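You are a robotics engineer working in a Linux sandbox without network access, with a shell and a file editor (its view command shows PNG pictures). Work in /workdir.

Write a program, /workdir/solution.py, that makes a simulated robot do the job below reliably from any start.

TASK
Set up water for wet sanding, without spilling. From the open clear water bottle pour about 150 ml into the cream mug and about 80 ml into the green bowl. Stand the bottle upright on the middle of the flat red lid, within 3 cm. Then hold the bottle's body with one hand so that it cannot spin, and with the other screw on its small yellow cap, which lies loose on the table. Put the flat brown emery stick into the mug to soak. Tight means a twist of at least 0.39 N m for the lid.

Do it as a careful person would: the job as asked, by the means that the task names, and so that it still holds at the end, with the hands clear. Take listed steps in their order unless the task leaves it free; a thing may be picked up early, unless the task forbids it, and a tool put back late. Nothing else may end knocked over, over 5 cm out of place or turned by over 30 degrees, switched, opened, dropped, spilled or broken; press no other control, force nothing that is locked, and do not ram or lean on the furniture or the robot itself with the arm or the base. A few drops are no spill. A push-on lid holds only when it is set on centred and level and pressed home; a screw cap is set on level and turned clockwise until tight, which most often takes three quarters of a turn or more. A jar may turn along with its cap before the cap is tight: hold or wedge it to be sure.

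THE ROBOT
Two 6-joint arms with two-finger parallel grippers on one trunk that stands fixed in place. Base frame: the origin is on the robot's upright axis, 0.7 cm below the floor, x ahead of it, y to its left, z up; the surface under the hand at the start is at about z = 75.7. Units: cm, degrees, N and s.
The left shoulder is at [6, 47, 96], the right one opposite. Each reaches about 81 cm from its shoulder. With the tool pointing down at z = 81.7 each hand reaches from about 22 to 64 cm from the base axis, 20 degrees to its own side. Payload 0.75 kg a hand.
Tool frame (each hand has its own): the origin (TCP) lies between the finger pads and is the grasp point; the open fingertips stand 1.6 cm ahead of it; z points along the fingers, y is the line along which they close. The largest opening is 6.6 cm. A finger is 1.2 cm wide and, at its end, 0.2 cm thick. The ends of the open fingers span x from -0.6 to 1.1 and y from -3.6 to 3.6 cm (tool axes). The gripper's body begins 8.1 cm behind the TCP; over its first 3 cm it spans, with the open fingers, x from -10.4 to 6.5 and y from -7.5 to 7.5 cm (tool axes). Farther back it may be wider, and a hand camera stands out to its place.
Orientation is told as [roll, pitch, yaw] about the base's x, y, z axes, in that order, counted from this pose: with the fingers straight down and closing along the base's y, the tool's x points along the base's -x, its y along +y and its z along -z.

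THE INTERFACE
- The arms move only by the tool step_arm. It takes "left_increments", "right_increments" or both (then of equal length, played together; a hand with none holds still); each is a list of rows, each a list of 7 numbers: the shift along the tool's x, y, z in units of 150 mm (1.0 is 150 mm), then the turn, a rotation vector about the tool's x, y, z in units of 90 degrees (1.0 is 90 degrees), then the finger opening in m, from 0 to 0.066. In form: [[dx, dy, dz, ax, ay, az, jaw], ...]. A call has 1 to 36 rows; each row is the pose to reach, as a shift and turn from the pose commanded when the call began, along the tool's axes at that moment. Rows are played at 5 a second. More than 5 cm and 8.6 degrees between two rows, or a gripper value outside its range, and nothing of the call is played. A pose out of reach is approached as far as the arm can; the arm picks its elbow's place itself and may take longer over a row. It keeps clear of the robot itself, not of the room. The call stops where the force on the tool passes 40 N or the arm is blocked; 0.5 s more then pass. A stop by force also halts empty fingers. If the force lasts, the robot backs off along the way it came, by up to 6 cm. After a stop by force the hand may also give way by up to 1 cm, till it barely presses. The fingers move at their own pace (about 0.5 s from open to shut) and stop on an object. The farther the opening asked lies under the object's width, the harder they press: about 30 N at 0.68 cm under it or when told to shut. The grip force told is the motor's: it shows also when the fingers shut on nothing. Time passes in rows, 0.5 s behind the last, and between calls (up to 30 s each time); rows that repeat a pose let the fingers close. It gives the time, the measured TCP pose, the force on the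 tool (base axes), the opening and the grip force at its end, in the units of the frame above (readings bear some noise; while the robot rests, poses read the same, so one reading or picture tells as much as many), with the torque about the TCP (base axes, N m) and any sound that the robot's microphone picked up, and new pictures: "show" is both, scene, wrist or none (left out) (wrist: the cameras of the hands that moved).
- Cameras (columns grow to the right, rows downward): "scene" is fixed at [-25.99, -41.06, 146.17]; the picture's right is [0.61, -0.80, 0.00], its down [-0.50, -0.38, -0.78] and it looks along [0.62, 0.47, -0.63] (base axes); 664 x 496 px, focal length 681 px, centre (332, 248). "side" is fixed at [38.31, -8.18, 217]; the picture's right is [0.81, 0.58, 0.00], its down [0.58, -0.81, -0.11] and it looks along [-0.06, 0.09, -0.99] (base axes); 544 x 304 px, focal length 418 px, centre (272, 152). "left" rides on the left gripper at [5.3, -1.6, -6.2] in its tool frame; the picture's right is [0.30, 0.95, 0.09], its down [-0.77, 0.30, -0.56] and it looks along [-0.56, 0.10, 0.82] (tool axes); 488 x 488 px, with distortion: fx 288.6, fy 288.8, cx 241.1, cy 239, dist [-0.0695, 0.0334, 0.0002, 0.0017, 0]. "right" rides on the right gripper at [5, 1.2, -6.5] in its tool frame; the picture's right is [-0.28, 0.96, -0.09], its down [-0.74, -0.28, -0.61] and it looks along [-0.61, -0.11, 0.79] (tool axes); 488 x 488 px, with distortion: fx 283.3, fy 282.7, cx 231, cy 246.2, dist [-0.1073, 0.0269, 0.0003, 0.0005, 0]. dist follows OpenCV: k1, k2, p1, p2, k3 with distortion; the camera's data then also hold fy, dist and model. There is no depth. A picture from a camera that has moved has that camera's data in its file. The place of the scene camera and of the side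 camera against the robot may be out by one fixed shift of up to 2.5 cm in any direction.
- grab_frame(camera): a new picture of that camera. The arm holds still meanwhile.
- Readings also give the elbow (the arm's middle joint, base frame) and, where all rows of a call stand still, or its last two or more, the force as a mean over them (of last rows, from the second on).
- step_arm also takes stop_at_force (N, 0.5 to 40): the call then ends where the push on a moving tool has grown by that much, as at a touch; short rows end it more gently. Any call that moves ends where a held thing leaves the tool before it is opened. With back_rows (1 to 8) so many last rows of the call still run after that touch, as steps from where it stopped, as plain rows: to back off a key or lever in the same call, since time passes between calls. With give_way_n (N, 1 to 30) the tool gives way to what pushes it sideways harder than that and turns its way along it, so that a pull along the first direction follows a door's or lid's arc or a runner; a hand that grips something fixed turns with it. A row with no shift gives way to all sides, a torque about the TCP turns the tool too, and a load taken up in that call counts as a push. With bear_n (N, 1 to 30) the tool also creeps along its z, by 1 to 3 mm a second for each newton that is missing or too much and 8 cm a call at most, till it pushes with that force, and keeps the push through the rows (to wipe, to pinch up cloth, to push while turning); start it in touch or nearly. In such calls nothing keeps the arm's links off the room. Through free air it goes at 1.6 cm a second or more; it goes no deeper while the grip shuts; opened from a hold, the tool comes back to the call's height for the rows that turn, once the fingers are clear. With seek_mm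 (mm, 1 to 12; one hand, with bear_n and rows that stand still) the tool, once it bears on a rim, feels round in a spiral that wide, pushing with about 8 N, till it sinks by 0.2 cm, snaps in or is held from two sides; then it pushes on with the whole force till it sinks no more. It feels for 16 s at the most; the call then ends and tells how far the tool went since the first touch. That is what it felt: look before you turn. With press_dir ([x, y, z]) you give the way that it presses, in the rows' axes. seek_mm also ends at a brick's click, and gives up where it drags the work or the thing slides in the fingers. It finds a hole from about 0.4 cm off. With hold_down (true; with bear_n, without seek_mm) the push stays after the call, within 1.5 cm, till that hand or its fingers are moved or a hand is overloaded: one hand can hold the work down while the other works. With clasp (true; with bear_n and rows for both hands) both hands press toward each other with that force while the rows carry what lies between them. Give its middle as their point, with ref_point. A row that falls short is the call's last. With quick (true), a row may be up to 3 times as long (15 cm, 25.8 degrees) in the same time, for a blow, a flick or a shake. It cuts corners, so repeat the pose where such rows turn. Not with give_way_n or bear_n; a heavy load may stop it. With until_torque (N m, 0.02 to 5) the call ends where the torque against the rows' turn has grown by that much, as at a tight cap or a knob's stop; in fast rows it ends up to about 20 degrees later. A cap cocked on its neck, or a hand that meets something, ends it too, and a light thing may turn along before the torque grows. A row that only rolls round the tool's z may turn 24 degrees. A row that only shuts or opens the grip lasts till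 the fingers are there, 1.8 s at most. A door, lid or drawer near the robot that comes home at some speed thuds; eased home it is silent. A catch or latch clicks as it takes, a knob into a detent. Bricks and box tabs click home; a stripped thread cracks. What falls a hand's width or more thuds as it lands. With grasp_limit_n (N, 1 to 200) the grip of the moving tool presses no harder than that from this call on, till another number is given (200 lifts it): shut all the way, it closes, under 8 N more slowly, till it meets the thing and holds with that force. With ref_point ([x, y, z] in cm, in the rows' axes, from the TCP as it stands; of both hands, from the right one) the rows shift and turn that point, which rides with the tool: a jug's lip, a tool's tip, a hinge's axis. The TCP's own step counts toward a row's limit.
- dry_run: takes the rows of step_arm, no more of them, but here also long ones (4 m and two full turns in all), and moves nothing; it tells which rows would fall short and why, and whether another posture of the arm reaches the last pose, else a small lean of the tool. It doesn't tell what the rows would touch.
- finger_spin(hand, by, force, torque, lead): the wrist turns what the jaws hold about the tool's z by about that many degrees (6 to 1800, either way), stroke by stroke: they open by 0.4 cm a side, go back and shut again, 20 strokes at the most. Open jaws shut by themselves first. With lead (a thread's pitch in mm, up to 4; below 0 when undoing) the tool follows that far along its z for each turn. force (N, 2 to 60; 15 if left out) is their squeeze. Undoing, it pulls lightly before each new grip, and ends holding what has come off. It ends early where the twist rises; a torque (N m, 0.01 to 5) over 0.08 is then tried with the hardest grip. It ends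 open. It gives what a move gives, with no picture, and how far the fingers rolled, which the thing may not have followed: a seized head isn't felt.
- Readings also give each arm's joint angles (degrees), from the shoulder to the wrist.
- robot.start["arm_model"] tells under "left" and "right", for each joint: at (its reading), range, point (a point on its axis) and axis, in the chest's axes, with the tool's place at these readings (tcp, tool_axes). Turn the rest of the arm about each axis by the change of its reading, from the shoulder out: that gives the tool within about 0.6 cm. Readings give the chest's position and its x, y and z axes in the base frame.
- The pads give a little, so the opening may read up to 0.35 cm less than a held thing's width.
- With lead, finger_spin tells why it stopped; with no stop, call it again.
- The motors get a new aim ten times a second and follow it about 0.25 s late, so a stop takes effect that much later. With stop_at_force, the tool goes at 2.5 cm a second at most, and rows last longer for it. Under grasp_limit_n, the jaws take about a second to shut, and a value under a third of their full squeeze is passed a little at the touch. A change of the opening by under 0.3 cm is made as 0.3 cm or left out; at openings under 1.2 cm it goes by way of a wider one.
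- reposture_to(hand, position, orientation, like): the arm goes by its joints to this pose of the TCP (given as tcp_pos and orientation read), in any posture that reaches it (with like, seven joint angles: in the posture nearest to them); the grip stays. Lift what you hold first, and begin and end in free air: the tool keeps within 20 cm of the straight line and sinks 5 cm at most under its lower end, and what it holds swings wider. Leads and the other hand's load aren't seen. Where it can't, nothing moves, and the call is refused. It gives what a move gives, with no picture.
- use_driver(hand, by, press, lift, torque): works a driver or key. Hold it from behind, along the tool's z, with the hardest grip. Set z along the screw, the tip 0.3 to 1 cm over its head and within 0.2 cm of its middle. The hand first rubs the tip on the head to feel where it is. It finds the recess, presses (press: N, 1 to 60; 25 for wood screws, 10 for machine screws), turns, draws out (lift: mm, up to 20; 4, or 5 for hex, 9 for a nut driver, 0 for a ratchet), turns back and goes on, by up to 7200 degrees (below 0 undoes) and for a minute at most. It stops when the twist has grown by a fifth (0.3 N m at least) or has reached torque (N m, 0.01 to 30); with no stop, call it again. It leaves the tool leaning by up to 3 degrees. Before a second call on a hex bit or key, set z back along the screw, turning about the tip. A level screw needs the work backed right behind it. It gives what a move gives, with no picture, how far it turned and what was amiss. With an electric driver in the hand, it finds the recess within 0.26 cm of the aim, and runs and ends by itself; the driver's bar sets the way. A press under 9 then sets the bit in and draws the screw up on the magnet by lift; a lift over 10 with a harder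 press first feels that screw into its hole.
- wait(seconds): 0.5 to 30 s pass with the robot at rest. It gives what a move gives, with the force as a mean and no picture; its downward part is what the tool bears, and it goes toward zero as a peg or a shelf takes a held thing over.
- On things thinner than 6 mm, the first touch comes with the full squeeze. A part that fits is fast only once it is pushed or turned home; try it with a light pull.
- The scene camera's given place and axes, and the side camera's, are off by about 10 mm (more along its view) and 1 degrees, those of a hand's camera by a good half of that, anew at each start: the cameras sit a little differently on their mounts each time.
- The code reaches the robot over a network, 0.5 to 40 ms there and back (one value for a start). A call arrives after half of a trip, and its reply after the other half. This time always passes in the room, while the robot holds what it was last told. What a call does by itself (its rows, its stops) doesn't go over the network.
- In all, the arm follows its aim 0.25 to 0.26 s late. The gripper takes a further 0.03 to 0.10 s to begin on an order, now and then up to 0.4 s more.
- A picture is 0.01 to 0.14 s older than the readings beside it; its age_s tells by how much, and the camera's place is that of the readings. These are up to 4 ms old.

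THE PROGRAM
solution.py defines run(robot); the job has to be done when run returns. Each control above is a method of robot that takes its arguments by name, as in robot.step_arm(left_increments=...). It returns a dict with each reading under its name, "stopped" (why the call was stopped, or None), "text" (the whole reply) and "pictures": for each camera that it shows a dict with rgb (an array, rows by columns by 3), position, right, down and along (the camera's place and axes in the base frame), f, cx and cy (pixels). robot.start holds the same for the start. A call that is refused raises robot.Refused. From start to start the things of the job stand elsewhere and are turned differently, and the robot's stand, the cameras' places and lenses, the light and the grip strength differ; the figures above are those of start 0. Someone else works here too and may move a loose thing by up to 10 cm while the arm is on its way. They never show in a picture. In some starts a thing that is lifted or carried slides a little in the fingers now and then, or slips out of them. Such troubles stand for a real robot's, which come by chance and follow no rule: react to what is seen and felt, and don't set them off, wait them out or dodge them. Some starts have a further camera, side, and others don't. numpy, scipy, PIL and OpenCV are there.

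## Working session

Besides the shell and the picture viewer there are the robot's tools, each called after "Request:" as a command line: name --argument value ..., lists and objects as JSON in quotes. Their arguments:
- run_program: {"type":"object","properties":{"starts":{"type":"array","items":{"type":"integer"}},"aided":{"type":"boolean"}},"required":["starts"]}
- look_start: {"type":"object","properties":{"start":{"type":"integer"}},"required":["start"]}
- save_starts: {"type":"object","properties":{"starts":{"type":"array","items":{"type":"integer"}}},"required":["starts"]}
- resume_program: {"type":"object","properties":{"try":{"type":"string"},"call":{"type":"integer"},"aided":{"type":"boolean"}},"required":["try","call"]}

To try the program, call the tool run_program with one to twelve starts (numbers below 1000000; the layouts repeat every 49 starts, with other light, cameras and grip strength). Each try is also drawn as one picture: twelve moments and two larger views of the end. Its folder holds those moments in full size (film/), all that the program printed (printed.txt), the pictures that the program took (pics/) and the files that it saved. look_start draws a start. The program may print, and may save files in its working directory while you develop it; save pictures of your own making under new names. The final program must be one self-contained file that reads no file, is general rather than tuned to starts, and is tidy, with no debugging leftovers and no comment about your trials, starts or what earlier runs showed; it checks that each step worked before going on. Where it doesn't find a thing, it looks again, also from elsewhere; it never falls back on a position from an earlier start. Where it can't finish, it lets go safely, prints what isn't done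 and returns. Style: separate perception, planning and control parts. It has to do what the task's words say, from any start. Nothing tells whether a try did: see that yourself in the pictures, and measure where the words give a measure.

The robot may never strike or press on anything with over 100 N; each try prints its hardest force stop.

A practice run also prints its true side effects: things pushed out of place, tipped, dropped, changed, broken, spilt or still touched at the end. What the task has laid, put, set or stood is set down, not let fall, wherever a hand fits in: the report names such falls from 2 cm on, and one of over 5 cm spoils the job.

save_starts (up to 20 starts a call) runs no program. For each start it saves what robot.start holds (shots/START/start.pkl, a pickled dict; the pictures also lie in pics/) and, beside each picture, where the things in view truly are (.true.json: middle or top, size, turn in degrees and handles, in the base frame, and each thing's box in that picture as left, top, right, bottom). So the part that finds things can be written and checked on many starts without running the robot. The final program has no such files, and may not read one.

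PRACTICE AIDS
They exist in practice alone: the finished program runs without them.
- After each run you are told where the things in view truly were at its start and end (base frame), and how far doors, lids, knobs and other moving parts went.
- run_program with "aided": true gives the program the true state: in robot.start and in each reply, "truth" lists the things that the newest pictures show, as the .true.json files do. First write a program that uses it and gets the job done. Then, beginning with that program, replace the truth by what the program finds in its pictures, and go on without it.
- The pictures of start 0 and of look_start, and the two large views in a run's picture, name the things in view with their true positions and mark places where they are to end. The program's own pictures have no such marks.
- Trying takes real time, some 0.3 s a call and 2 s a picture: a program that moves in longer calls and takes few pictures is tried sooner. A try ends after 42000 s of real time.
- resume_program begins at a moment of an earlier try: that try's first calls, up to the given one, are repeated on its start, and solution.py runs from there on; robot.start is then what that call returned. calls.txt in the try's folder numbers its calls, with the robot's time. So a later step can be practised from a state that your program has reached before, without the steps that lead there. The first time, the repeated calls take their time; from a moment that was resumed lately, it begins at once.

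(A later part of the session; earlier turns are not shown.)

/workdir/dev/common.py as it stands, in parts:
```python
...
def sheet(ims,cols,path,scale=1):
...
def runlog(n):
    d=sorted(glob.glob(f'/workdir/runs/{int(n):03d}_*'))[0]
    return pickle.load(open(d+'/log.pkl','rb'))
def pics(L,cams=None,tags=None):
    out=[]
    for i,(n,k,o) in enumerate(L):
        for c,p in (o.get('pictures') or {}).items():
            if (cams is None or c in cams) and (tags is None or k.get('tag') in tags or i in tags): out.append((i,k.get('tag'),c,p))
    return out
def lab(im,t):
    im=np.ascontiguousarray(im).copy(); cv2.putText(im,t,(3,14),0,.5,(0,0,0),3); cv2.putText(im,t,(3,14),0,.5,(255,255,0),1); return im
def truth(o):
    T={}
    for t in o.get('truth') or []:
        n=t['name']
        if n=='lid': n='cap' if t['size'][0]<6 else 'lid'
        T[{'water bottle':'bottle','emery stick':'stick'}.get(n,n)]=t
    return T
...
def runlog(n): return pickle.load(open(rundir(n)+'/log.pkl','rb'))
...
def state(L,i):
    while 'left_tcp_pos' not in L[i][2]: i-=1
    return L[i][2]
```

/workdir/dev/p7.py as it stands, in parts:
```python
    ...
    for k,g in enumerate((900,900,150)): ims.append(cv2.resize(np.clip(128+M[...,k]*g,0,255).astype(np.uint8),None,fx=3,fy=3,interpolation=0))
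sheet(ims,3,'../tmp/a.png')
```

View /workdir/runs/012_start7/film.png

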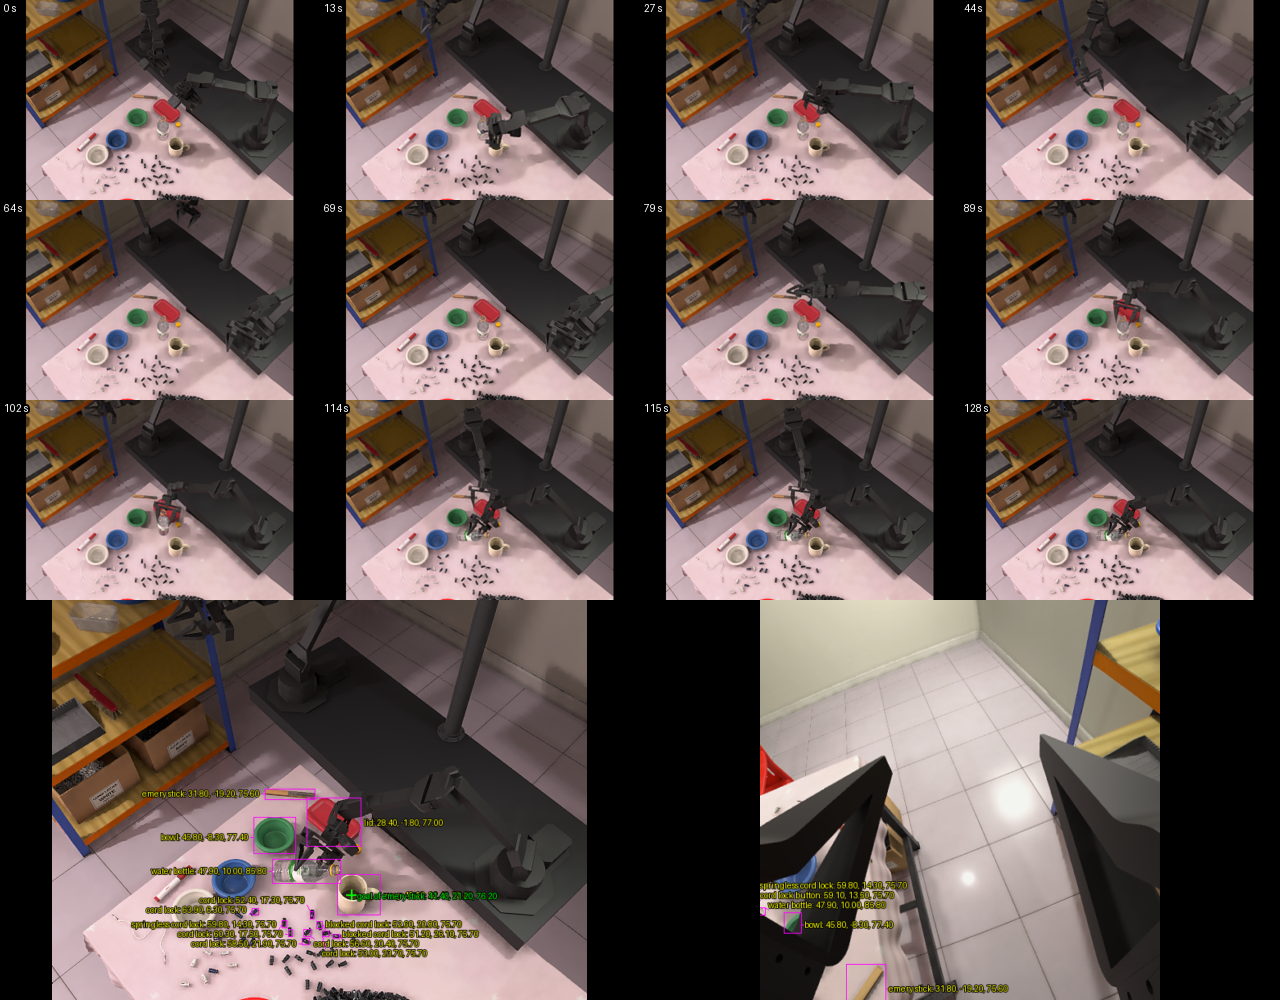

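```bash
cd /workdir/runs && grep -v -e "^ \[" 012_start10/printed.txt | sed -n '16,200p' | sed -e 's/lid \[.*bottle \[/bottle [/' -e 's/-> None //' -e 's/  */ /g' | cut -c1-190 | grep -v -e reach -e pick_up
```

```text
[27 t=71] [[ 0.2 -0. 0.3 -2.1 0.9 -0.4 0.2 -0.3 -0. -0. 0. -0. 0.2 0.2 -0.5 -0.1 0.3 0.4]
[27 t=71] take(bottle, .)
[28 t=81] l travel([ 39.5 44.6 75.6 -64.5 98.2 125.5]) dq=[-0.8 1.2 -0.2 0.6 0.2 -0.4] q=[ 39. 46. 75. -64. 98. 125.] sag=[ 0.2 -1.6 0. 0.2 0.1 0. ] F=[2.8, -3.4, 4.5] jaw=6.59 0.1 
[31 t=81] glance(left, bottle) -> True bottle [-0.1 0.4 -0.2] le9sc8; stick [ 0. 0.4 -0.2] ri7sc6si6; slack [ 0.06 -0.01 -0. 0. 0.02 0.01] 
[32 t=84] l line([54.1 37.9 92.8]) err=[-0.24 -0.08 -0.2 ] [0. 0.6 0.3] q=[ 34. 35. 95. -75. 81. 129.] sag=[-0. -1.7 -0. -0.2 -0.1 0.2] F=[14.4, -11.5, -6.1] jaw=6.59 0.1 
[33 t=84] glance(left, bottle) -> True bottle [-0.1 0.3 -0.2] le8; stick [ 0. 0.3 -0.1] ri7sc6si6; slack [ 0. -0. 0. 0. -0.01 -0.01] 
[34 t=86] l line([54.1 37.8 92.8]) err=[ 0.01 -0.06 0.03] [-0.1 -0.1 -0.2] q=[ 34. 37. 91. -73. 84. 128.] sag=[-0.1 -1.6 -0.1 -0.1 0. 0.1] F=[-13.6, 9.2, 3.2] jaw=6.59 0.1 
[35 t=90] l line([54.1 37.8 85.8]) err=[-0.06 0.15 -0. ] [-0.2 0.1 0.2] q=[ 33. 46. 90. -74. 82. 136.] sag=[ 0.1 -1.4 -0.3 -0.2 0.1 0.1] F=[-12.2, 6.1, 6.3] jaw=6.59 0.1 
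[36 t=92] l set_jaw(0, 5) q=[ 33. 46. 90. -74. 82. 136.] sag=[ 0.1 -1.4 -0.3 -0.2 0.1 0.1] F=[-7.3, 3.5, 4.6] jaw=5.59 16.8 
[36 t=92] grasp(left, bottle) grip [ 0.09 0. 10.02] 
[37 t=95] l line([54.1 37.9 92.8]) err=[-0.02 0.06 -1.01] [0. 0.8 0.3] q=[ 33. 38. 90. -72. 84. 128.] sag=[ 0.2 -2.6 -0.1 -0.5 0.3 -0. ] F=[-0.5, -0.1, -12.0] jaw=5.51 18.6 
[37 t=95] take(bottle, .) -> (left,Plan(2.0 left #572 [ 7. 26. 133. -110. 72. 64.])) 
[39 t=100] l travel([ -0.5 23.8 140.4 -126.3 62.1 110.5]) dq=[ 0.1 -1.1 -0.3 -0.1 -0.1 0.4] q=[ -0. 23. 140. -126. 62. 111.] sag=[ 0.1 -1.5 0.2 -0.4 0.3 -0.3] F=[3.4, -2.3, 2.3] jaw=5.48 17.
[39 t=100] pour [np.int64(310), np.int64(80)] [[ -0. 24. 140. -126. 62. 110.]
[40 t=102] l line([44.8 60.9 86.3]) err=[-0.05 -0.01 -0.03] [-0.3 -0.1 0.1] q=[ -0. 24. 140. -126. 62. 111.] sag=[ 0.1 -1.5 0.1 -0.5 0.4 -0.4] F=[3.9, 1.1, 2.2] jaw=5.48 17.8 
[40 t=102] Plan(inf None #None )
[43 t=102] glance(left, mug) -> False bottle [ 10.7 -23.9 0.3] ; stick [ 0.1 0.4 -0.1] ri7sc8si9; slack [0. 0. 0. 0. 0. 0.] 
[43 t=102] held [45.04 60.47 86.64] 54.76740936111724 {'name': 'water bottle', 'centre': [43.4, 61.7, 85.3], 'size': [6.4, 6.4, 21.3], 'yaw': -103.0, 'tilt': 55, 'foot_top_z': [75.5, 95.1]}
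[43 t=102] take(bottle, .)
[43 t=102] take(bottle, .) -> (left,Plan(1.9 left #499 [ 36. 48. 83. -99. 52. 27.])) 
[46 t=111] l travel([ 28.8 40. 94.3 -113.6 32.4 72.1]) dq=[ 0.2 0.7 0.7 -0.2 0.3 0.4] q=[ 29. 41. 95. -114. 33. 72.] sag=[-0.1 -2.1 -0.5 -0.4 0.2 -0.7] F=[-15.9, 7.0, 2.2] jaw=5.48 18.0 
[46 t=111] pour [np.int64(270), np.int64(70)] [[ 29. 40. 94. -114. 32. 72.]
[47 t=112] l line([63.9 26.1 85.6]) err=[-0.02 0.04 -0.59] [ 0.5 0.5 -0. ] q=[ 29. 41. 94. -113. 32. 72.] sag=[-0.1 -2.8 -0.3 -0.5 0.2 -0.4] F=[5.4, -3.7, -12.4] jaw=5.51 18.0 
[48 t=114] l line([63.9 26.1 85.6]) err=[0.09 0.07 0.17] [-0. -0.1 0.1] q=[ 29. 40. 94. -113. 32. 72.] sag=[-0. -2.7 -0.2 -0.6 0.3 -0.2] F=[16.3, -9.4, -15.0] jaw=5.51 18.8 
[49 t=115] l line([63.9 26.1 85.6]) err=[-0.03 0.1 -0.08] [-0.1 0.1 0.1] q=[ 29. 40. 94. -114. 32. 72.] sag=[ 0.1 -2.7 -0.4 -0.5 0.3 -0.4] F=[5.6, -4.6, -4.3] jaw=5.51 18.4 
[49 t=115] Plan(2.5 right #106 [ 38. 50. 60. 65. 20. 104.])
[50 t=120] r travel([ 38.3 50.3 60.4 65. 19.8 104. ]) dq=[-0. 1.3 -0.3 -0.3 0.1 0.4] q=[ 38. 52. 60. 65. 20. 104.] sag=[ 0.1 -1.7 0.1 0.1 -0.2 0.3] F=[-14.8, -10.8, 6.9] jaw=6.59 0.1 
[53 t=120] glance(right, bowl) -> True bottle [-9.3 10. 0.3] ; stick [-0. 0.3 -0.1] sc5si9; slack [ 0.05 0.03 -0.03 -0.06 0.07 -0.03] 
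[56 t=120] glance(left, bowl) -> False bottle [-9.3 10. 0.3] ; stick [-0. 0.3 -0.1] sc6si9; slack [0. 0. 0. 0. 0. 0.] 
[56 t=120] held [63.71 25.56 85.89] 59.884598302121326 {'name': 'water bottle', 'centre': [63.4, 27.8, 84.8], 'size': [6.4, 6.4, 21.3], 'yaw': -157.0, 'tilt': 59, 'foot_top_z': [75.5, 94.1]}
[56 t=120] take(bottle, .)
[56 t=120] take(bottle, .) -> (left,Plan(0.2 left #30 [ 59. 36. 105. -79. 77. 140.])) 
[56 t=120] lower(left, Plan(0.2 left #30 [ 59. 36. 105. -79. 77. 140.]))
[57 t=126] r travel([ 10. -35. 115. 64.7 19.9 104.4]) dq=[ 0.5 -1.5 0.5 0.4 -0.3 -0.2] q=[ 10. -36. 116. 65. 20. 104.] sag=[-0.4 -0.2 -0.4 -0.1 0. 0.4] F=[9.7, 1.1, 8.1] jaw=6.59 0.1 
[58 t=130] l travel([ 58.5 26.2 104.4 -76.7 78.7 130.3]) dq=[-0. -0.7 -0.2 0.1 -0. -0.7] q=[ 58. 26. 104. -77. 79. 130.] sag=[ 0.1 -2. -0.2 -0.6 0.4 0.1] F=[10.1, -12.2, -11.3] jaw=5.51 18.2
[59 t=132] l line([44.2 21.2 89.6]) err=[ 0.15 -0.28 1.62] [ 0.2 -1.5 -1. ] q=[ 59. 32. 105. -80. 78. 138.] sag=[-0.1 -0.3 -0.3 0.2 -0. 0.6] F=[-6.9, 7.8, 17.1] jaw=5.48 17.7 
[60 t=134] l line([44.2 21.2 89.6]) err=[ 0.24 -0.17 0.8 ] [ 0.5 -1. -0.2] q=[ 58. 34. 105. -79. 78. 138.] sag=[-0. 0.1 0.1 0.7 -0.5 0.9] F=[-6.3, 5.5, 19.4] jaw=5.44 18.9 
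[61 t=136] l line([44.2 21.2 89.6]) err=[ 0.15 -0.09 0.36] [-0.1 -0.9 0.1] q=[ 58. 34. 105. -79. 78. 139.] sag=[-0. 0. 0.5 1.1 -0.8 0.7] F=[-1.1, -6.2, 21.5] jaw=5.4 17.9 
[62 t=137] l line([44.2 21.2 89.6]) err=[0.07 0.01 0.18] [ 0. -0.6 0. ] q=[ 58. 34. 105. -79. 78. 139.] sag=[-0. 0. 0.5 1.3 -1.1 0.5] F=[0.8, -7.1, 21.5] jaw=5.4 18.0 
[63 t=140] l line([44.2 21.2 87.6]) err=[0.19 0.15 0.17] [-0.6 -0.6 0.3] q=[ 58. 37. 105. -79. 77. 142.] sag=[ 0.3 0.2 0.4 1.5 -1. 0.1] F=[-4.6, 7.6, 21.0] jaw=5.33 17.7 
[65 t=140] held [44.29 21.33 88.35] 0.8249501190135667 {'name': 'water bottle', 'centre': [43.5, 20.5, 88.9], 'size': [6.4, 6.4, 21.3], 'yaw': -99.0, 'tilt': 0, 'foot_top_z': [78.3, 99.6]} {
[65 t=140] let_go(left)
[66 t=141] l set_jaw(6.60) q=[ 58. 38. 105. -78. 76. 142.] sag=[ 0.3 0.2 0.4 1.5 -1. 0.1] F=[-0.8, 0.9, 5.4] jaw=6.59 0.0 
[67 t=146] l line([44.3 21.4 94.7]) err=[-0.46 0.21 -2.34] [0.8 3.3 0.1] q=[ 58. 29. 106. -75. 77. 132.] sag=[ 0.2 -1.6 -0.2 0.3 -0.2 0.2] F=[0.9, 1.7, -9.9] jaw=6.59 0.0 
[68 t=148] l line([39.2 18.4 94.7]) err=[-0. -0.1 -0.17] [-0.6 0.5 -0.1] q=[ 66. 27. 104. -71. 84. 133.] sag=[ 0.2 -1.5 -0.1 0.1 0.2 0.2] F=[0.9, 2.6, -8.2] jaw=6.59 0.0 
[71 t=148] glance(left, bottle) -> True bottle [-0. 0.2 -0.1] le7sc8; stick [-0. 0.3 -0.2] sc6si8; slack [ 0.02 0.03 -0.04 -0.11 0.07 -0.05] 
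[71 t=148] take(stick, .)
[72 t=150] l set_jaw(3.60, 1) q=[ 66. 27. 104. -71. 84. 134.] sag=[ 0.2 -1.5 -0.1 0.1 0.2 0.2] F=[0.6, -0.8, -7.8] jaw=3.59 0.1 
[73 t=156] l travel([ 46.1 46.2 57.7 18.8 62.7 124.8]) dq=[ 0. 0.1 0.5 0.1 -0.1 -0.2] q=[ 46. 46. 58. 19. 63. 125.] sag=[ 0.1 -1.7 -0.5 0. 0.2 0.4] F=[-18.7, 18.0, 0.3] jaw=3.59 0.1 
[76 t=156] glance(left, stick) -> True bottle [-0.1 0.2 -0.1] si5; stick [ 0. 0.2 -0.2] le6; slack [-0. -0.06 -0.03 0.02 -0.06 0.2 ] 
[77 t=159] l line([43.1 -1.8 80.6]) err=[0.12 0.03 0.02] [ 0.3 0.1 -0.3] q=[ 48. 54. 53. 19. 59. 125.] sag=[ 0.2 -2. 0.3 0.1 -0.3 0.4] F=[-14.4, 17.8, 3.0] jaw=3.59 0.1 
[78 t=159] glance(left, stick) -> True bottle [-0.1 0.2 -0.1] si5; stick [-0.1 0.3 -0.2] le6; slack [-0. -0. 0.01 0.01 -0.01 0. ] 
[79 t=160] l line([43.1 -1.8 80.7]) err=[-0.13 0.09 -0.41] [0.4 0.5 0.1] q=[ 48. 54. 54. 19. 58. 126.] sag=[ 0.2 -2.5 0.5 0.1 -0.4 0.3] F=[21.3, -22.0, -4.6] jaw=3.59 0.1 
[80 t=162] l line([43.1 -1.8 80.7]) err=[-0.04 0.04 0.03] [-0.1 0. 0.3] q=[ 48. 54. 55. 19. 58. 126.] sag=[ 0.2 -2.2 -0. 0.1 -0.3 0.2] F=[20.7, -22.1, -5.2] jaw=3.59 0.1 
[81 t=164] l line([42.9 -2.8 77.8]) err=[ 0.08 -0.15 0.53] [-0.4 -0.3 0.1] q=[ 49. 58. 51. 19. 57. 126.] sag=[ 0.1 -1.8 -0. 0.1 -0.2 0.1] F=[-15.9, 20.7, 3.7] jaw=3.59 0.0 
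[82 t=166] l line([42.9 -2.8 77.8]) err=[ 0.08 -0.14 0.17] [-0.3 -0.3 0.1] q=[ 49. 58. 51. 19. 56. 126.] sag=[ 0.1 -1.7 0.1 0.1 -0.1 0.1] F=[-9.4, 11.6, 4.0] jaw=3.59 0.0 
[83 t=167] l line([42.9 -2.8 77.8]) err=[ 0.01 -0.03 -0.07] [ 0. -0. 0.1] q=[ 49. 58. 51. 19. 57. 126.] sag=[ 0.1 -1.8 0.2 0.1 -0.1 -0. ] F=[0.3, -0.5, 3.0] jaw=3.59 0.1 
[84 t=169] l set_jaw(0, 5) q=[ 49. 58. 51. 19. 57. 126.] sag=[ 0.1 -1.8 0.2 0.1 -0.1 -0. ] F=[7.0, -7.4, 4.5] jaw=1.7 18.8 
[84 t=169] grasp(left, stick) grip [5.68 0. 1.83] 
[85 t=172] l line([42.9 -2.9 84.7]) err=[-0.07 0.09 -0.71] [0.5 0.5 0.1] q=[ 49. 54. 48. 18. 65. 128.] sag=[ 0.1 -2.5 0.3 0.1 -0.1 -0.1] F=[7.1, -8.0, -7.4] jaw=1.7 19.9 
[85 t=172] take(stick, .) -> (left,Plan(1.6 left #169 [-27. 50. 81. 81. 101. 48.])) 
[88 t=185] l travel([-25.1 36.2 82.4 84.8 102.2 61.1]) dq=[ 0.1 -1.2 0.3 -0. -0.1 0.2] q=[-25. 35. 83. 85. 102. 61.] sag=[-0. -1.4 -0. 0.1 -0.1 -0.2] F=[2.2, 1.5, 4.4] jaw=1.7 18.9 
[91 t=185] glance(left, mug) -> False bottle [-0.1 0.2 -0.1] le10sc8si5; stick [-10.4 -45.1 -13.9] ; slack [ 0.01 0.01 -0. -0.04 0.05 -0.03] 
[91 t=185] {'name': 'emery stick', 'centre': [53.9, 47.9, 97.4], 'size': [16.0, 1.8, 1.0], 'yaw': 96.0, 'tilt': 70, 'foot_top_z': [89.7, 105.1]} [53.65 48.16 97.16]
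[92 t=187] l line([ 53.9 47.6 102.2]) err=[-0.01 -0.07 -0.23] [-0. 0.2 -0.1] q=[-25. 36. 83. 85. 102. 61.] sag=[-0.1 -1.6 -0.1 0.2 -0. -0.2] F=[-16.2, -6.7, 2.7] jaw=1.7 18.9 
[93 t=191] l line([53.8 47.9 96.2], [53.6 49.1 90.7]) err=[ 0.09 -0.04 -0.05] [-0. -0. 0.3] q=[-27. 50. 82. 81. 101. 48.] sag=[-0.2 -1.6 -0.2 0.1 0.1 -0.1] F=[-13.7, -8.1, 6.5] jaw=1.7 19.6 
[95 t=191] {'name': 'emery stick', 'centre': [53.9, 49.6, 85.1], 'size': [16.0, 1.8, 1.0], 'yaw': 98.0, 'tilt': 70, 'foot_top_z': [77.4, 92.8]}
[95 t=191] let_go(left)
[96 t=192] l set_jaw(3.60) q=[-27. 50. 82. 81. 101. 48.] sag=[-0.2 -1.6 -0.2 0.1 0.1 -0.1] F=[-13.3, -7.5, 5.3] jaw=3.63 0.0 
[97 t=194] l line([53.2 52. 90.6]) err=[0.02 0.01 0.01] [ 0.4 -0.1 0.1] q=[-30. 51. 79. 79. 104. 49.] sag=[-0.1 -1.4 -0.3 0.2 0.3 -0. ] F=[-13.5, -10.2, 5.5] jaw=3.63 0.0 
[98 t=196] l line([52.1 57.9 90.6]) err=[ 0.01 -0. -0.07] [ 0.1 -0.1 0.2] q=[-36. 55. 70. 76. 110. 52.] sag=[-0.1 -1.4 -0.5 0.2 0.4 0.1] F=[-15.3, -12.6, 5.7] jaw=3.63 0.0 
[100 t=196] {'name': 'emery stick', 'centre': [54.4, 48.7, 83.8], 'size': [16.0, 1.8, 1.0], 'yaw': 105.0, 'tilt': 59, 'foot_top_z': [76.7, 91.0]}
[100 t=196] take(cap, .)
[101 t=198] l set_jaw(4.60, 1) q=[-36. 55. 70. 76. 110. 52.] sag=[-0.1 -1.4 -0.5 0.2 0.4 0.1] F=[-11.8, -10.0, 5.5] jaw=4.62 0.0 
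[102 t=202] l travel([ 6.3 10.8 118.9 28.1 42.6 100.4]) dq=[-0.3 -0.3 -0.2 0.3 0.3 -0. ] q=[ 6. 10. 119. 28. 43. 100.] sag=[ 0.1 -1.1 -0.3 0. 0.2 0.1] F=[14.6, 0.3, -4.5] jaw=4.62 0.1 
[105 t=202] glance(left, cap) -> True bottle [-0.1 0.2 -0.1] sc8si5; stick [-10.9 -45.9 -0.9] ; slack [-0. 0. 0.04 -0. -0.01 0. ] 
[106 t=204] l line([43.6 34.5 80.6]) err=[-0.09 0.04 -0.25] [ 0. 0.4 -0.2] q=[ 10. 19. 121. 33. 30. 103.] sag=[ 0.2 -1.5 -0.3 -0. 0.2 0.3] F=[-2.0, 1.4, 4.2] jaw=4.62 0.1 
[107 t=204] glance(left, cap) -> True bottle [-0.1 0.2 -0.1] sc8si5; stick [-10.9 -45.9 -0.8] ; slack [-0.03 -0. 0.09 -0. -0.01 -0. ] 
[108 t=207] l line([44.1 34.6 80.7]) err=[-0.02 -0.1 0.13] [ 0.2 0.2 -0. ] q=[ 8. 22. 115. 32. 40. 87.] sag=[-0. -1.4 -0.1 0.3 -0. -0.2] F=[-13.2, 1.2, 2.0] jaw=4.62 0.0 
[109 t=208] l line([44.1 34.6 80.7]) err=[ 0.05 -0.13 -0. ] [-0.1 -0.1 -0.1] q=[ 8. 22. 115. 32. 39. 86.] sag=[-0.2 -1.5 0. 0.2 0.1 -0.1] F=[3.5, -1.0, 3.7] jaw=4.62 0.1 
[110 t=210] l line([44.1 34.6 80.7]) err=[-0.11 -0.07 0.03] [-0.2 0.1 0.2] q=[ 8. 22. 115. 32. 39. 86.] sag=[-0.2 -1.3 -0.2 0.1 0.1 -0.1] F=[14.1, -2.2, -6.4] jaw=4.62 0.0 
[111 t=211] l line([44.1 34.6 80.7]) err=[-0.06 0.03 -0.02] [-0. 0.1 0.2] q=[ 8. 22. 115. 32. 39. 86.] sag=[-0.2 -1.3 -0.4 0. 0.1 -0.2] F=[-11.1, 2.5, 4.9] jaw=4.62 0.1 
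[112 t=214] l line([44.3 33.6 77.9]) err=[ 0.06 0.17 -0.08] [-0.1 0.2 0.2] q=[ 9. 26. 115. 35. 36. 84.] sag=[ 0.2 -1.5 -0.1 0. -0.1 -0.1] F=[-10.9, 3.9, 5.4] jaw=4.62 0.1 
[113 t=215] l line([44.3 33.6 77.9]) err=[ 0.11 -0.01 0.18] [-0. -0.1 -0.1] q=[ 10. 26. 115. 35. 36. 84.] sag=[ 0.2 -1.4 0. 0.1 -0.2 -0.2] F=[13.8, -1.2, -7.3] jaw=4.62 0.0 
[114 t=216] l line([44.3 33.6 77.9]) err=[ 0.03 -0.06 -0.05] [-0. -0. -0.] q=[ 10. 26. 115. 35. 35. 84.] sag=[ 0.1 -1.5 0.1 0.1 -0.2 -0.2] F=[3.5, 0.6, 6.4] jaw=4.62 0.0 
[115 t=219] l set_jaw(0, 5) q=[ 10. 26. 115. 35. 35. 84.] sag=[ 0.1 -1.5 0.1 0.1 -0.2 -0.2] F=[3.6, 1.2, 5.1] jaw=3.07 13.0 
[115 t=219] grasp(left, cap) grip [0.33 0. 1.79] 
[116 t=222] l line([44.2 33.6 84.7]) err=[-0.22 -0.1 0.03] [ 0.1 -0. 0. ] q=[ 10. 16. 114. 28. 45. 93.] sag=[-0.2 -1.1 -0.3 0.2 -0. -0.4] F=[-2.4, 0.3, -10.2] jaw=3.07 12.7 
[116 t=222] take(cap, .) -> (left,Plan(0.1 left #10 [ 28. 10. 90. 19. 68. 124.])) 
[118 t=226] l travel([ 24.2 5.6 78.9 18.3 82.9 124.9]) dq=[-0.2 0.4 -0.2 -0. -0. -0.3] q=[ 24. 6. 79. 18. 83. 125.] sag=[ 0. -1.5 -0.1 0.2 -0. -0.2] F=[-14.1, 7.2, -9.9] jaw=3.07 12.9 
[121 t=226] glance(left, bottle) -> True bottle [ 0. 0.3 -0.2] le8sc8si5; stick [-10.9 -45.9 -0.8] ; slack [-0.01 0. -0.08 0.18 0.19 0.08] 
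[122 t=228] l line([ 43.2 22.3 103.3]) err=[0.06 0.04 0.13] [-0. -0.2 -0.1] q=[ 26. 8. 87. 18. 73. 124.] sag=[ 0.1 -1.5 0.1 0.2 -0.1 -0.1] F=[2.1, 0.4, 6.9] jaw=3.07 12.7 
[125 t=228] glance(left, bottle) -> True bottle [-0. 0.3 -0.2] le6sc8; stick [-10.8 -45.9 -0.9] ; slack [ 0.01 -0.01 -0.05 0.12 0.08 0.03] 
[125 t=228] {'name': 'lid', 'centre': [43.4, 21.6, 102.1], 'size': [3.2, 3.2, 1.3], 'yaw': 79.0, 'tilt': 0, 'foot_top_z': [101.5, 102.8]} [ 43.3 21.98 101.63] {'name': 'water bottle', 'centr
REAL 260 CPU 12 SIM 228.5
 
```

```bash
cd /workdir/runs && grep -v -e "^ \[" 012_start1/printed.txt | sed -e 's/-> None //' -e 's/  */ /g' | cut -c1-230 | grep -e held -e TEXT -e STOP -e stick -e set_jaw | grep -v glance.*mug.-
```

```text
[28 t=84] survey() lid [ 0.8 0.1 -1.2] le7ri6si9; bowl [ 0.8 0.1 -0.2] le5ri8sc8si10; mug [ 0.7 -0.1 -0.1] le4sc7si6; cap [ 0.8 -0.1 -0.2] le5ri10sc9si9; bottle [ 0.6 0.2 -0.2] le7sc8; stick [ 0.8 0. -0.1] le9ri5sc7si9 cpu 7.6
[32 t=96] glance(left, bottle) -> True lid [ 0.8 0. -1.2] ri6sc5si9; bowl [ 0.8 0.1 -0.1] ri8sc9si10; mug [ 0.7 -0.1 -0.1] sc8si6; cap [ 0.8 -0.1 -0.2] ri10sc9si9; bottle [ 0.5 0.3 -0.1] le8sc8; stick [ 0.8 0. -0.1] ri5sc7si9; sla
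[34 t=98] glance(left, bottle) -> True lid [ 0.8 0. -1.1] ri6sc5si9; bowl [ 0.9 0.1 -0.1] ri8sc9si10; mug [ 0.7 -0.1 -0. ] sc8si6; cap [ 0.8 -0.1 -0.2] ri10sc9si9; bottle [ 0.6 -0.3 0.1] le7; stick [ 0.8 0. -0.1] ri5sc7si9; slack 
[37 t=107] l set_jaw(0, 5) q=[ 36. 38. 113. -44. -52. 20.] sag=[ 0.1 -1. -0.3 0.2 -0.4 -0.2] F=[-6.2, 6.6, 5.4] jaw=5.43 20.1 
[45 t=120] glance(right, mug) -> True lid [ 0.8 0.1 -1.1] sc5si8; bowl [ 0.8 0.1 -0.1] si8; mug [ 0.7 -0.1 0. ] ri9sc7si5; cap [ 0.8 -0.1 -0.2] ri6sc9si9; bottle [ 3.8 -7.1 -0.9] ; stick [ 0.8 0. -0.1] sc6si9; slack [-0.03 0. -0.0
[48 t=120] glance(left, mug) -> False lid [ 0.8 0.1 -1.1] sc5si8; bowl [ 0.8 0.1 -0. ] si9; mug [ 0.7 -0. 0.1] sc8si5; cap [ 0.8 -0. -0.1] ri6le10sc8si9; bottle [ 3.9 -7.1 -0.9] ; stick [0.8 0.1 0. ] sc6si8; slack [ 0.04 -0.05 0.0
[48 t=120] held [37.3 12.22 84.78] 55.326687051329415 {'name': 'water bottle', 'centre': [36.8, 12.3, 85.0], 'size': [6.4, 6.4, 21.3], 'yaw': -144.0, 'tilt': 55, 'foot_top_z': [75.2, 94.8]}
[54 t=138] l set_jaw(6.60) q=[ 30. 49. 90. -88. -71. 42.] sag=[-0.1 -0.8 0.2 0.6 -0. -0.7] F=[-8.2, 4.7, 5.8] jaw=6.59 0.1 
[61 t=152] glance(right, bottle) -> True lid [ 0.8 0.1 -1.1] sc5si8; bowl [ 0.8 0.1 -0. ] sc6si7; mug [ 0.7 -0. 0.1] ri4sc8si6; cap [ 0.8 -0. -0.1] le10sc9si9; bottle [ 0.6 0.2 -0. ] ri6sc8; stick [ 0.8 0.1 -0. ] sc7; slack [ 0.06
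[63 t=155] glance(right, bottle) -> True lid [ 0.8 0.1 -1.1] sc5si8; bowl [ 0.8 0.1 -0. ] sc6si7; mug [ 0.7 -0. 0.1] sc8si6; cap [ 0.8 -0. -0.1] le10sc9si9; bottle [0.7 0.4 0. ] ri8; stick [ 0.8 0.1 -0. ] sc7; slack [ 0.01 -0. 0. 
[68 t=165] r set_jaw(0, 5) q=[ 43. 53. 79. 99. 58. -134.] sag=[ 0. -1.3 0.1 0.4 0.3 -0.2] F=[-8.2, -7.0, 6.0] jaw=5.45 20.5 
[77 t=183] glance(left, bowl) -> True lid [ 0.8 0.1 -1.1] sc5si5; bowl [ 0.8 0. -0. ] le9si8; mug [ 0.7 -0. 0.1] sc8si6; cap [ 0.8 -0. -0.1] sc7si9; bottle [ 2.7 34.5 -1.7] ; stick [ 0.8 0.1 -0. ] le10sc6si8; slack [-0.01 -0.02 -0
[80 t=183] glance(right, bowl) -> False lid [ 0.8 0.1 -1.1] sc5si5; bowl [ 0.9 0.1 -0. ] si8; mug [ 0.7 -0. 0.2] sc8si6; cap [ 0.8 -0. -0.1] sc8si9; bottle [ 2.7 34.5 -1.7] ; stick [ 0.8 0.1 -0. ] le10sc6si8; slack [0. 0. 0. 0. 0.
[80 t=183] held [ 37.43 -28.45 84.25] 60.14841534257306 {'name': 'water bottle', 'centre': [36.7, -29.0, 84.2], 'size': [6.4, 6.4, 21.3], 'yaw': -123.0, 'tilt': 60, 'foot_top_z': [75.9, 92.5]}
[86 t=198] held [28.68 -5.65 87.66] 0.6953088939239693 {'name': 'water bottle', 'centre': [28.5, -6.2, 87.2], 'size': [6.4, 6.4, 21.3], 'yaw': -88.0, 'tilt': 3, 'foot_top_z': [76.4, 98.1]} {'name': 'lid', 'centre': [27.9, -5.9, 76
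[87 t=200] r set_jaw(6.60) q=[ 39. 50. 81. 66. 95. -137.] sag=[-0.1 -0.6 0.1 0.2 -0.3 -1. ] F=[-12.0, -10.0, 5.0] jaw=6.59 0.1 
[92 t=205] glance(right, bottle) -> True lid [ 0.8 0.1 -1.1] sc5si8; bowl [ 0.8 0.1 -0.1] sc6; mug [ 0.7 -0. 0.2] ri5sc8si6; cap [ 0.8 -0. -0.1] sc9si9; bottle [0.5 0.5 0.1] ri9sc8; stick [ 0.7 0.1 -0. ] le10sc7si8; slack [ 0.02 -
[92 t=205] take(stick, .)
[92 t=205] pick_up(stick, Plan(12.5 right #7 [ 42. 23. 129. 13. 48. -163.]))
[92 t=205] reach(right, stick, [5.6 0. 2. ], Plan(12.5 right #7 [ 42. 23. 129. 13. 48. -163.]))
[93 t=207] r set_jaw(3.60, 1) q=[ 33. 44. 74. 64. 105. -128.] sag=[-0.1 -1. -0.5 0. 0.2 -0.1] F=[-10.7, -6.8, 3.1] jaw=3.79 0.0 
[97 t=212] glance(right, stick) -> True lid [ 0.8 0.1 -1.1] si8; bowl [ 0.8 0.1 -0.1] sc6si9; mug [ 0.7 -0. 0.2] sc8si6; cap [ 0.8 -0. -0.1] sc9si9; bottle [ 0.7 0.2 -0.1] sc9si7; stick [ 0.7 0. -0. ] ri3sc7; slack [ 0.02 -0.01 -0
[99 t=214] glance(right, stick) -> True lid [ 0.7 0.1 -1.1] si8; bowl [ 0.8 0.1 -0.1] sc6si9; mug [ 0.7 -0. 0.1] sc8si6; cap [ 0.8 -0. -0.2] sc9si9; bottle [ 0.8 0.1 -0.1] sc9si7; stick [ 0.6 0. -0.1] ri4; slack [-0.01 0. -0.03 -0
[101 t=218] reach(right, stick, [5.6 0. 2. ], Plan(12.5 right #7 [ 42. 23. 129. 13. 48. -163.])) -> True 
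[102 t=221] r set_jaw(0, 5) q=[ 42. 23. 129. 13. 48. -163.] sag=[ 0.1 -0.8 0.2 -0. 0. 0.3] F=[5.6, 1.0, 10.5] jaw=1.72 19.6 
[102 t=221] grasp(right, stick) grip [5.54 0. 2.02] 
[103 t=223] STOP stopped in row 6 (right hand): the held thing left the tool; the commanded pose is now the measured one
[103 t=223] r line([ 23. -27.4 83.1]) RAISED Stopped('stopped in row 6 (right hand): the held thing left the tool; the commanded pose is now the measured one')
[103 t=223] pick_up(stick, Plan(12.5 right #7 [ 42. 23. 129. 13. 48. -163.])) RAISED Stopped('stopped in row 6 (right hand): the held thing left the tool; the commanded pose is now the measured one')
[103 t=223] take(stick, .) RAISED Stopped('stopped in row 6 (right hand): the held thing left the tool; the commanded pose is now the measured one')
 arm,plan=j.take('stick',plan_soaking); j.pictures(arm.side)
<run_path>.Stopped: stopped in row 6 (right hand): the held thing left the tool; the commanded pose is now the measured one
```

```bash
cd /workdir/dev && python3 - <<'E'
from common import *
L=runlog('12_10')
ims=[lab(p['rgb'],f'{i} {c}') for i,t,c,p in pics(L,['left','right']) if i>27]
sheet(ims,6,'../tmp/a.png',.55)
for i in range(35,47):
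    t=truth(L[i][2]).get('bottle'); s=state(L,i)
    if t: print(i,L[i][0],t['centre'],t['tilt'],np.round(np.subtract(t['centre'],s['left_tcp_pos']),1), s['left_opening'],s['left_finger_force'])
E
```

```text
35 step_arm [54.2, 37.5, 86.6] 0 [ 0.6 -0.8  1.3] 6.59 0.1
36 step_arm [54.2, 37.5, 86.6] 0 [ 0.5 -0.8  1.3] 5.59 16.8
37 step_arm [54.1, 37.4, 90.2] 1 [ 0.4 -0.8 -1.1] 5.51 18.6
38 grab_frame [54.1, 37.4, 90.2] 1 [ 0.4 -0.8 -1.1] 5.51 18.6
39 step_arm [43.9, 61.6, 86.1] 54 [-0.7  0.1 -0.7] 5.48 17.2
40 step_arm [43.4, 61.7, 85.3] 55 [-0.8  0.2 -0.8] 5.48 17.8
41 grab_frame [43.4, 61.7, 85.3] 55 [-0.8  0.2 -0.8] 5.48 17.8
42 grab_frame [43.4, 61.7, 85.3] 55 [-0.8  0.2 -0.8] 5.48 17.8
43 grab_frame [43.4, 61.7, 85.3] 55 [-0.8  0.2 -0.8] 5.48 17.8
44 grab_frame [43.4, 61.7, 85.3] 55 [-0.8  0.2 -0.8] 5.48 17.8
45 step_arm [57.7, 40.4, 103.9] 38 [ 0.   0.1 -1.3] 5.48 17.5
46 step_arm [63.0, 27.9, 83.9] 60 [-0.2  1.3 -0.5] 5.48 18.0
```

View /workdir/tmp/a.png

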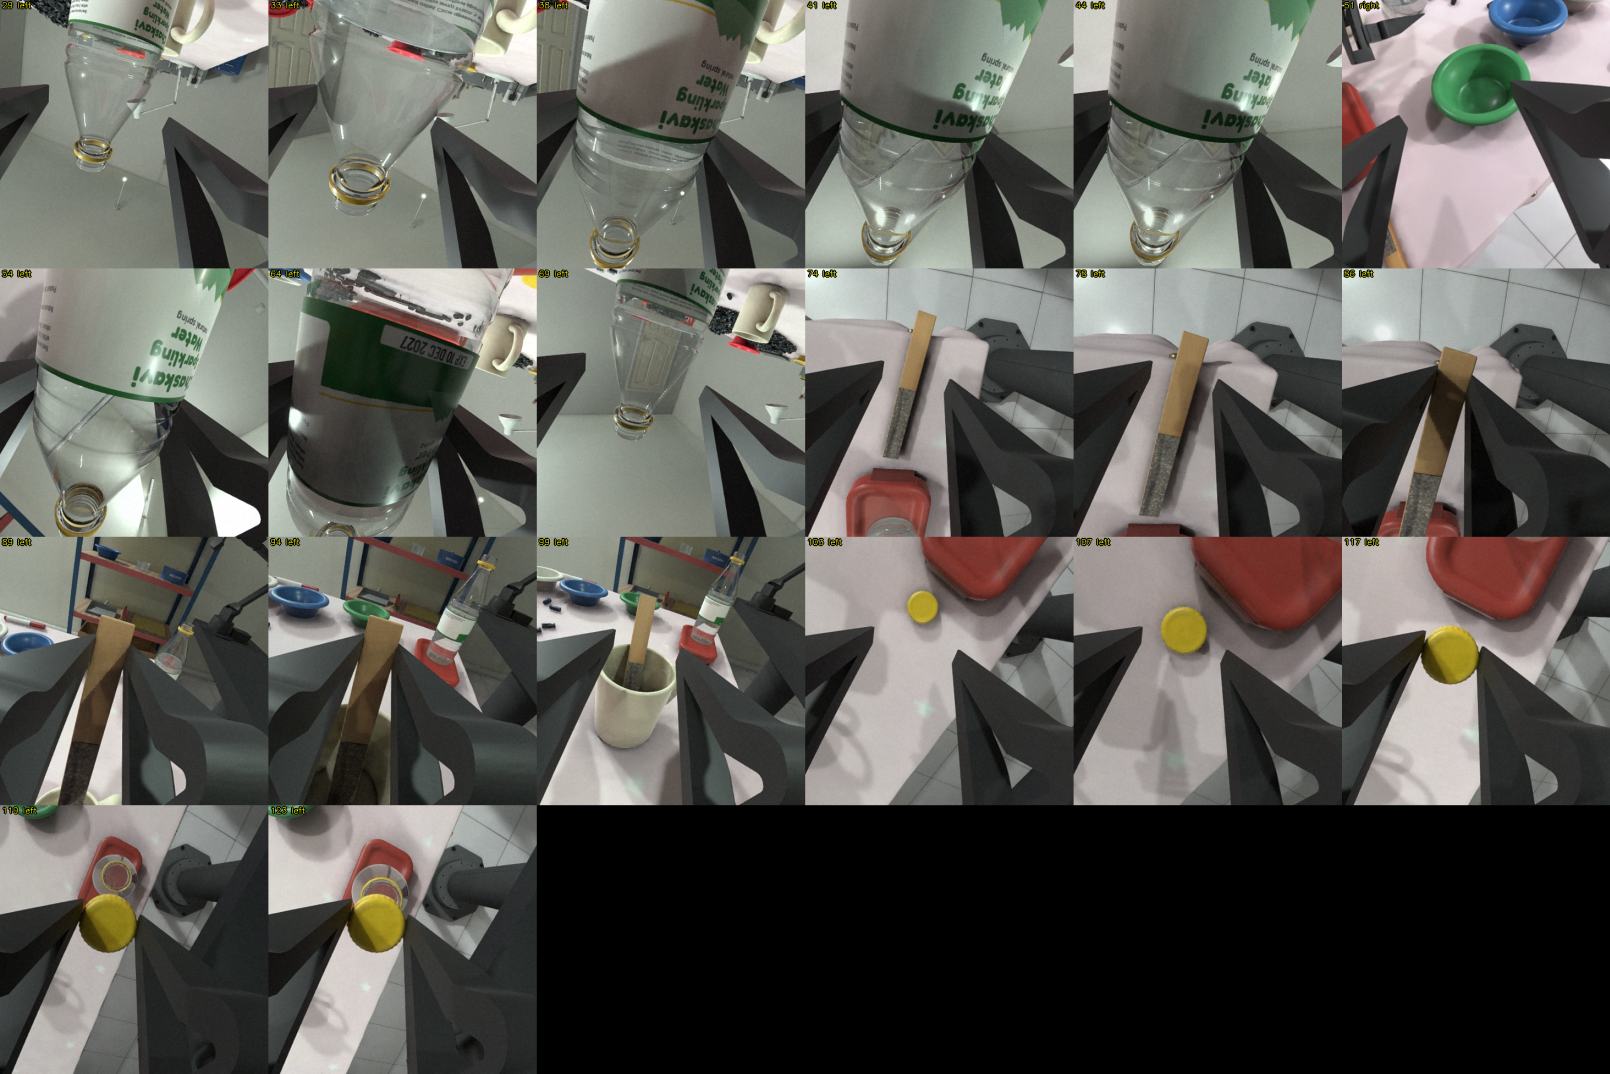

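```bash
cd /workdir/dev && python3 - <<'E'
from common import *
L=runlog('12_1')
ims=[lab(p['rgb'],f'{i} {c}') for i,t,c,p in pics(L,['left','right']) if i>27]
sheet(ims,6,'../tmp/a.png',.55)
for i in range(30,104):
    t=truth(L[i][2]).get('bottle' if i<93 else 'stick'); s=state(L,i)
    if t and L[i][0]=='step_arm' and (i in(36,37,38,52,53,54,55,67,68,69,83,84,87,88) or i>100): print(i,L[i][1]['tag'][-25:],t['centre'],t['tilt'],t['foot_top_z'],truth(L[i][2]).get('lid',{}).get('foot_top_z'),truth(L[i][2]).get('lid',{}).get('tilt'), s['left_opening'],s['right_opening'],round(L[i][1]['real']))
E
```

```text
36 :bottle/reach:bottle/line [40.0, 5.5, 84.9] 0 [74.2, 95.5] [75.2, 76.9] 0 6.59 6.59 3
37 ttle/grasp:bottle/set_jaw [39.8, 5.4, 84.9] 1 [74.2, 95.6] [75.2, 76.9] 0 5.43 6.59 3
38 ottle/pick_up:bottle/line [39.9, 5.4, 91.0] 2 [80.2, 101.7] [75.2, 76.9] 0 5.43 6.59 3
52 take:bottle/lower/line [38.5, 5.0, 86.0] 1 [75.3, 96.8] [75.2, 76.9] 0 5.4 6.59 2
53 take:bottle/lower/line [38.7, 5.0, 84.9] 1 [74.2, 95.6] [75.2, 76.9] 0 5.4 6.59 4
54 ake:bottle/let_go/set_jaw [38.7, 5.1, 84.9] 0 [74.2, 95.5] [75.2, 76.9] 0 6.59 6.59 1
55 take:bottle/let_go/line [38.7, 5.1, 84.9] 0 [74.2, 95.5] [75.2, 76.9] 0 6.59 6.59 3
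67 :bottle/reach:bottle/line [38.7, 5.1, 84.9] 0 [74.2, 95.5] [75.2, 76.9] 0 6.59 6.59 1
68 ttle/grasp:bottle/set_jaw [38.8, 5.1, 84.9] 1 [74.2, 95.6] [75.2, 76.9] 0 6.59 5.45 2
69 ottle/pick_up:bottle/line [38.5, 5.0, 90.6] 2 [79.8, 101.3] [75.2, 76.9] 0 6.59 5.45 3
83 lower/line [28.5, -6.4, 88.0] 3 [77.1, 98.8] [75.2, 76.9] 0 6.59 5.38 3
84 lower/line [28.5, -6.2, 87.2] 3 [76.4, 98.1] [75.2, 76.9] 0 6.59 5.39 3
87 let_go/set_jaw [28.2, -5.9, 87.1] 0 [76.5, 97.8] [75.2, 76.9] 0 6.59 6.59 1
88 let_go/line [28.2, -5.9, 87.1] 0 [76.5, 97.8] [75.2, 76.9] 0 6.59 6.59 3
101 up:stick/reach:stick/line [27.9, -26.4, 74.7] 0 [74.2, 75.2] [75.2, 76.9] 0 6.59 3.51 2
102 stick/grasp:stick/set_jaw [27.9, -26.5, 74.7] 0 [74.2, 75.2] [75.2, 76.9] 0 6.59 1.72 2
103 :stick/pick_up:stick/line [27.7, -26.6, 74.7] 0 [74.2, 75.2] [75.2, 76.9] 0 6.59 0.0 2
```

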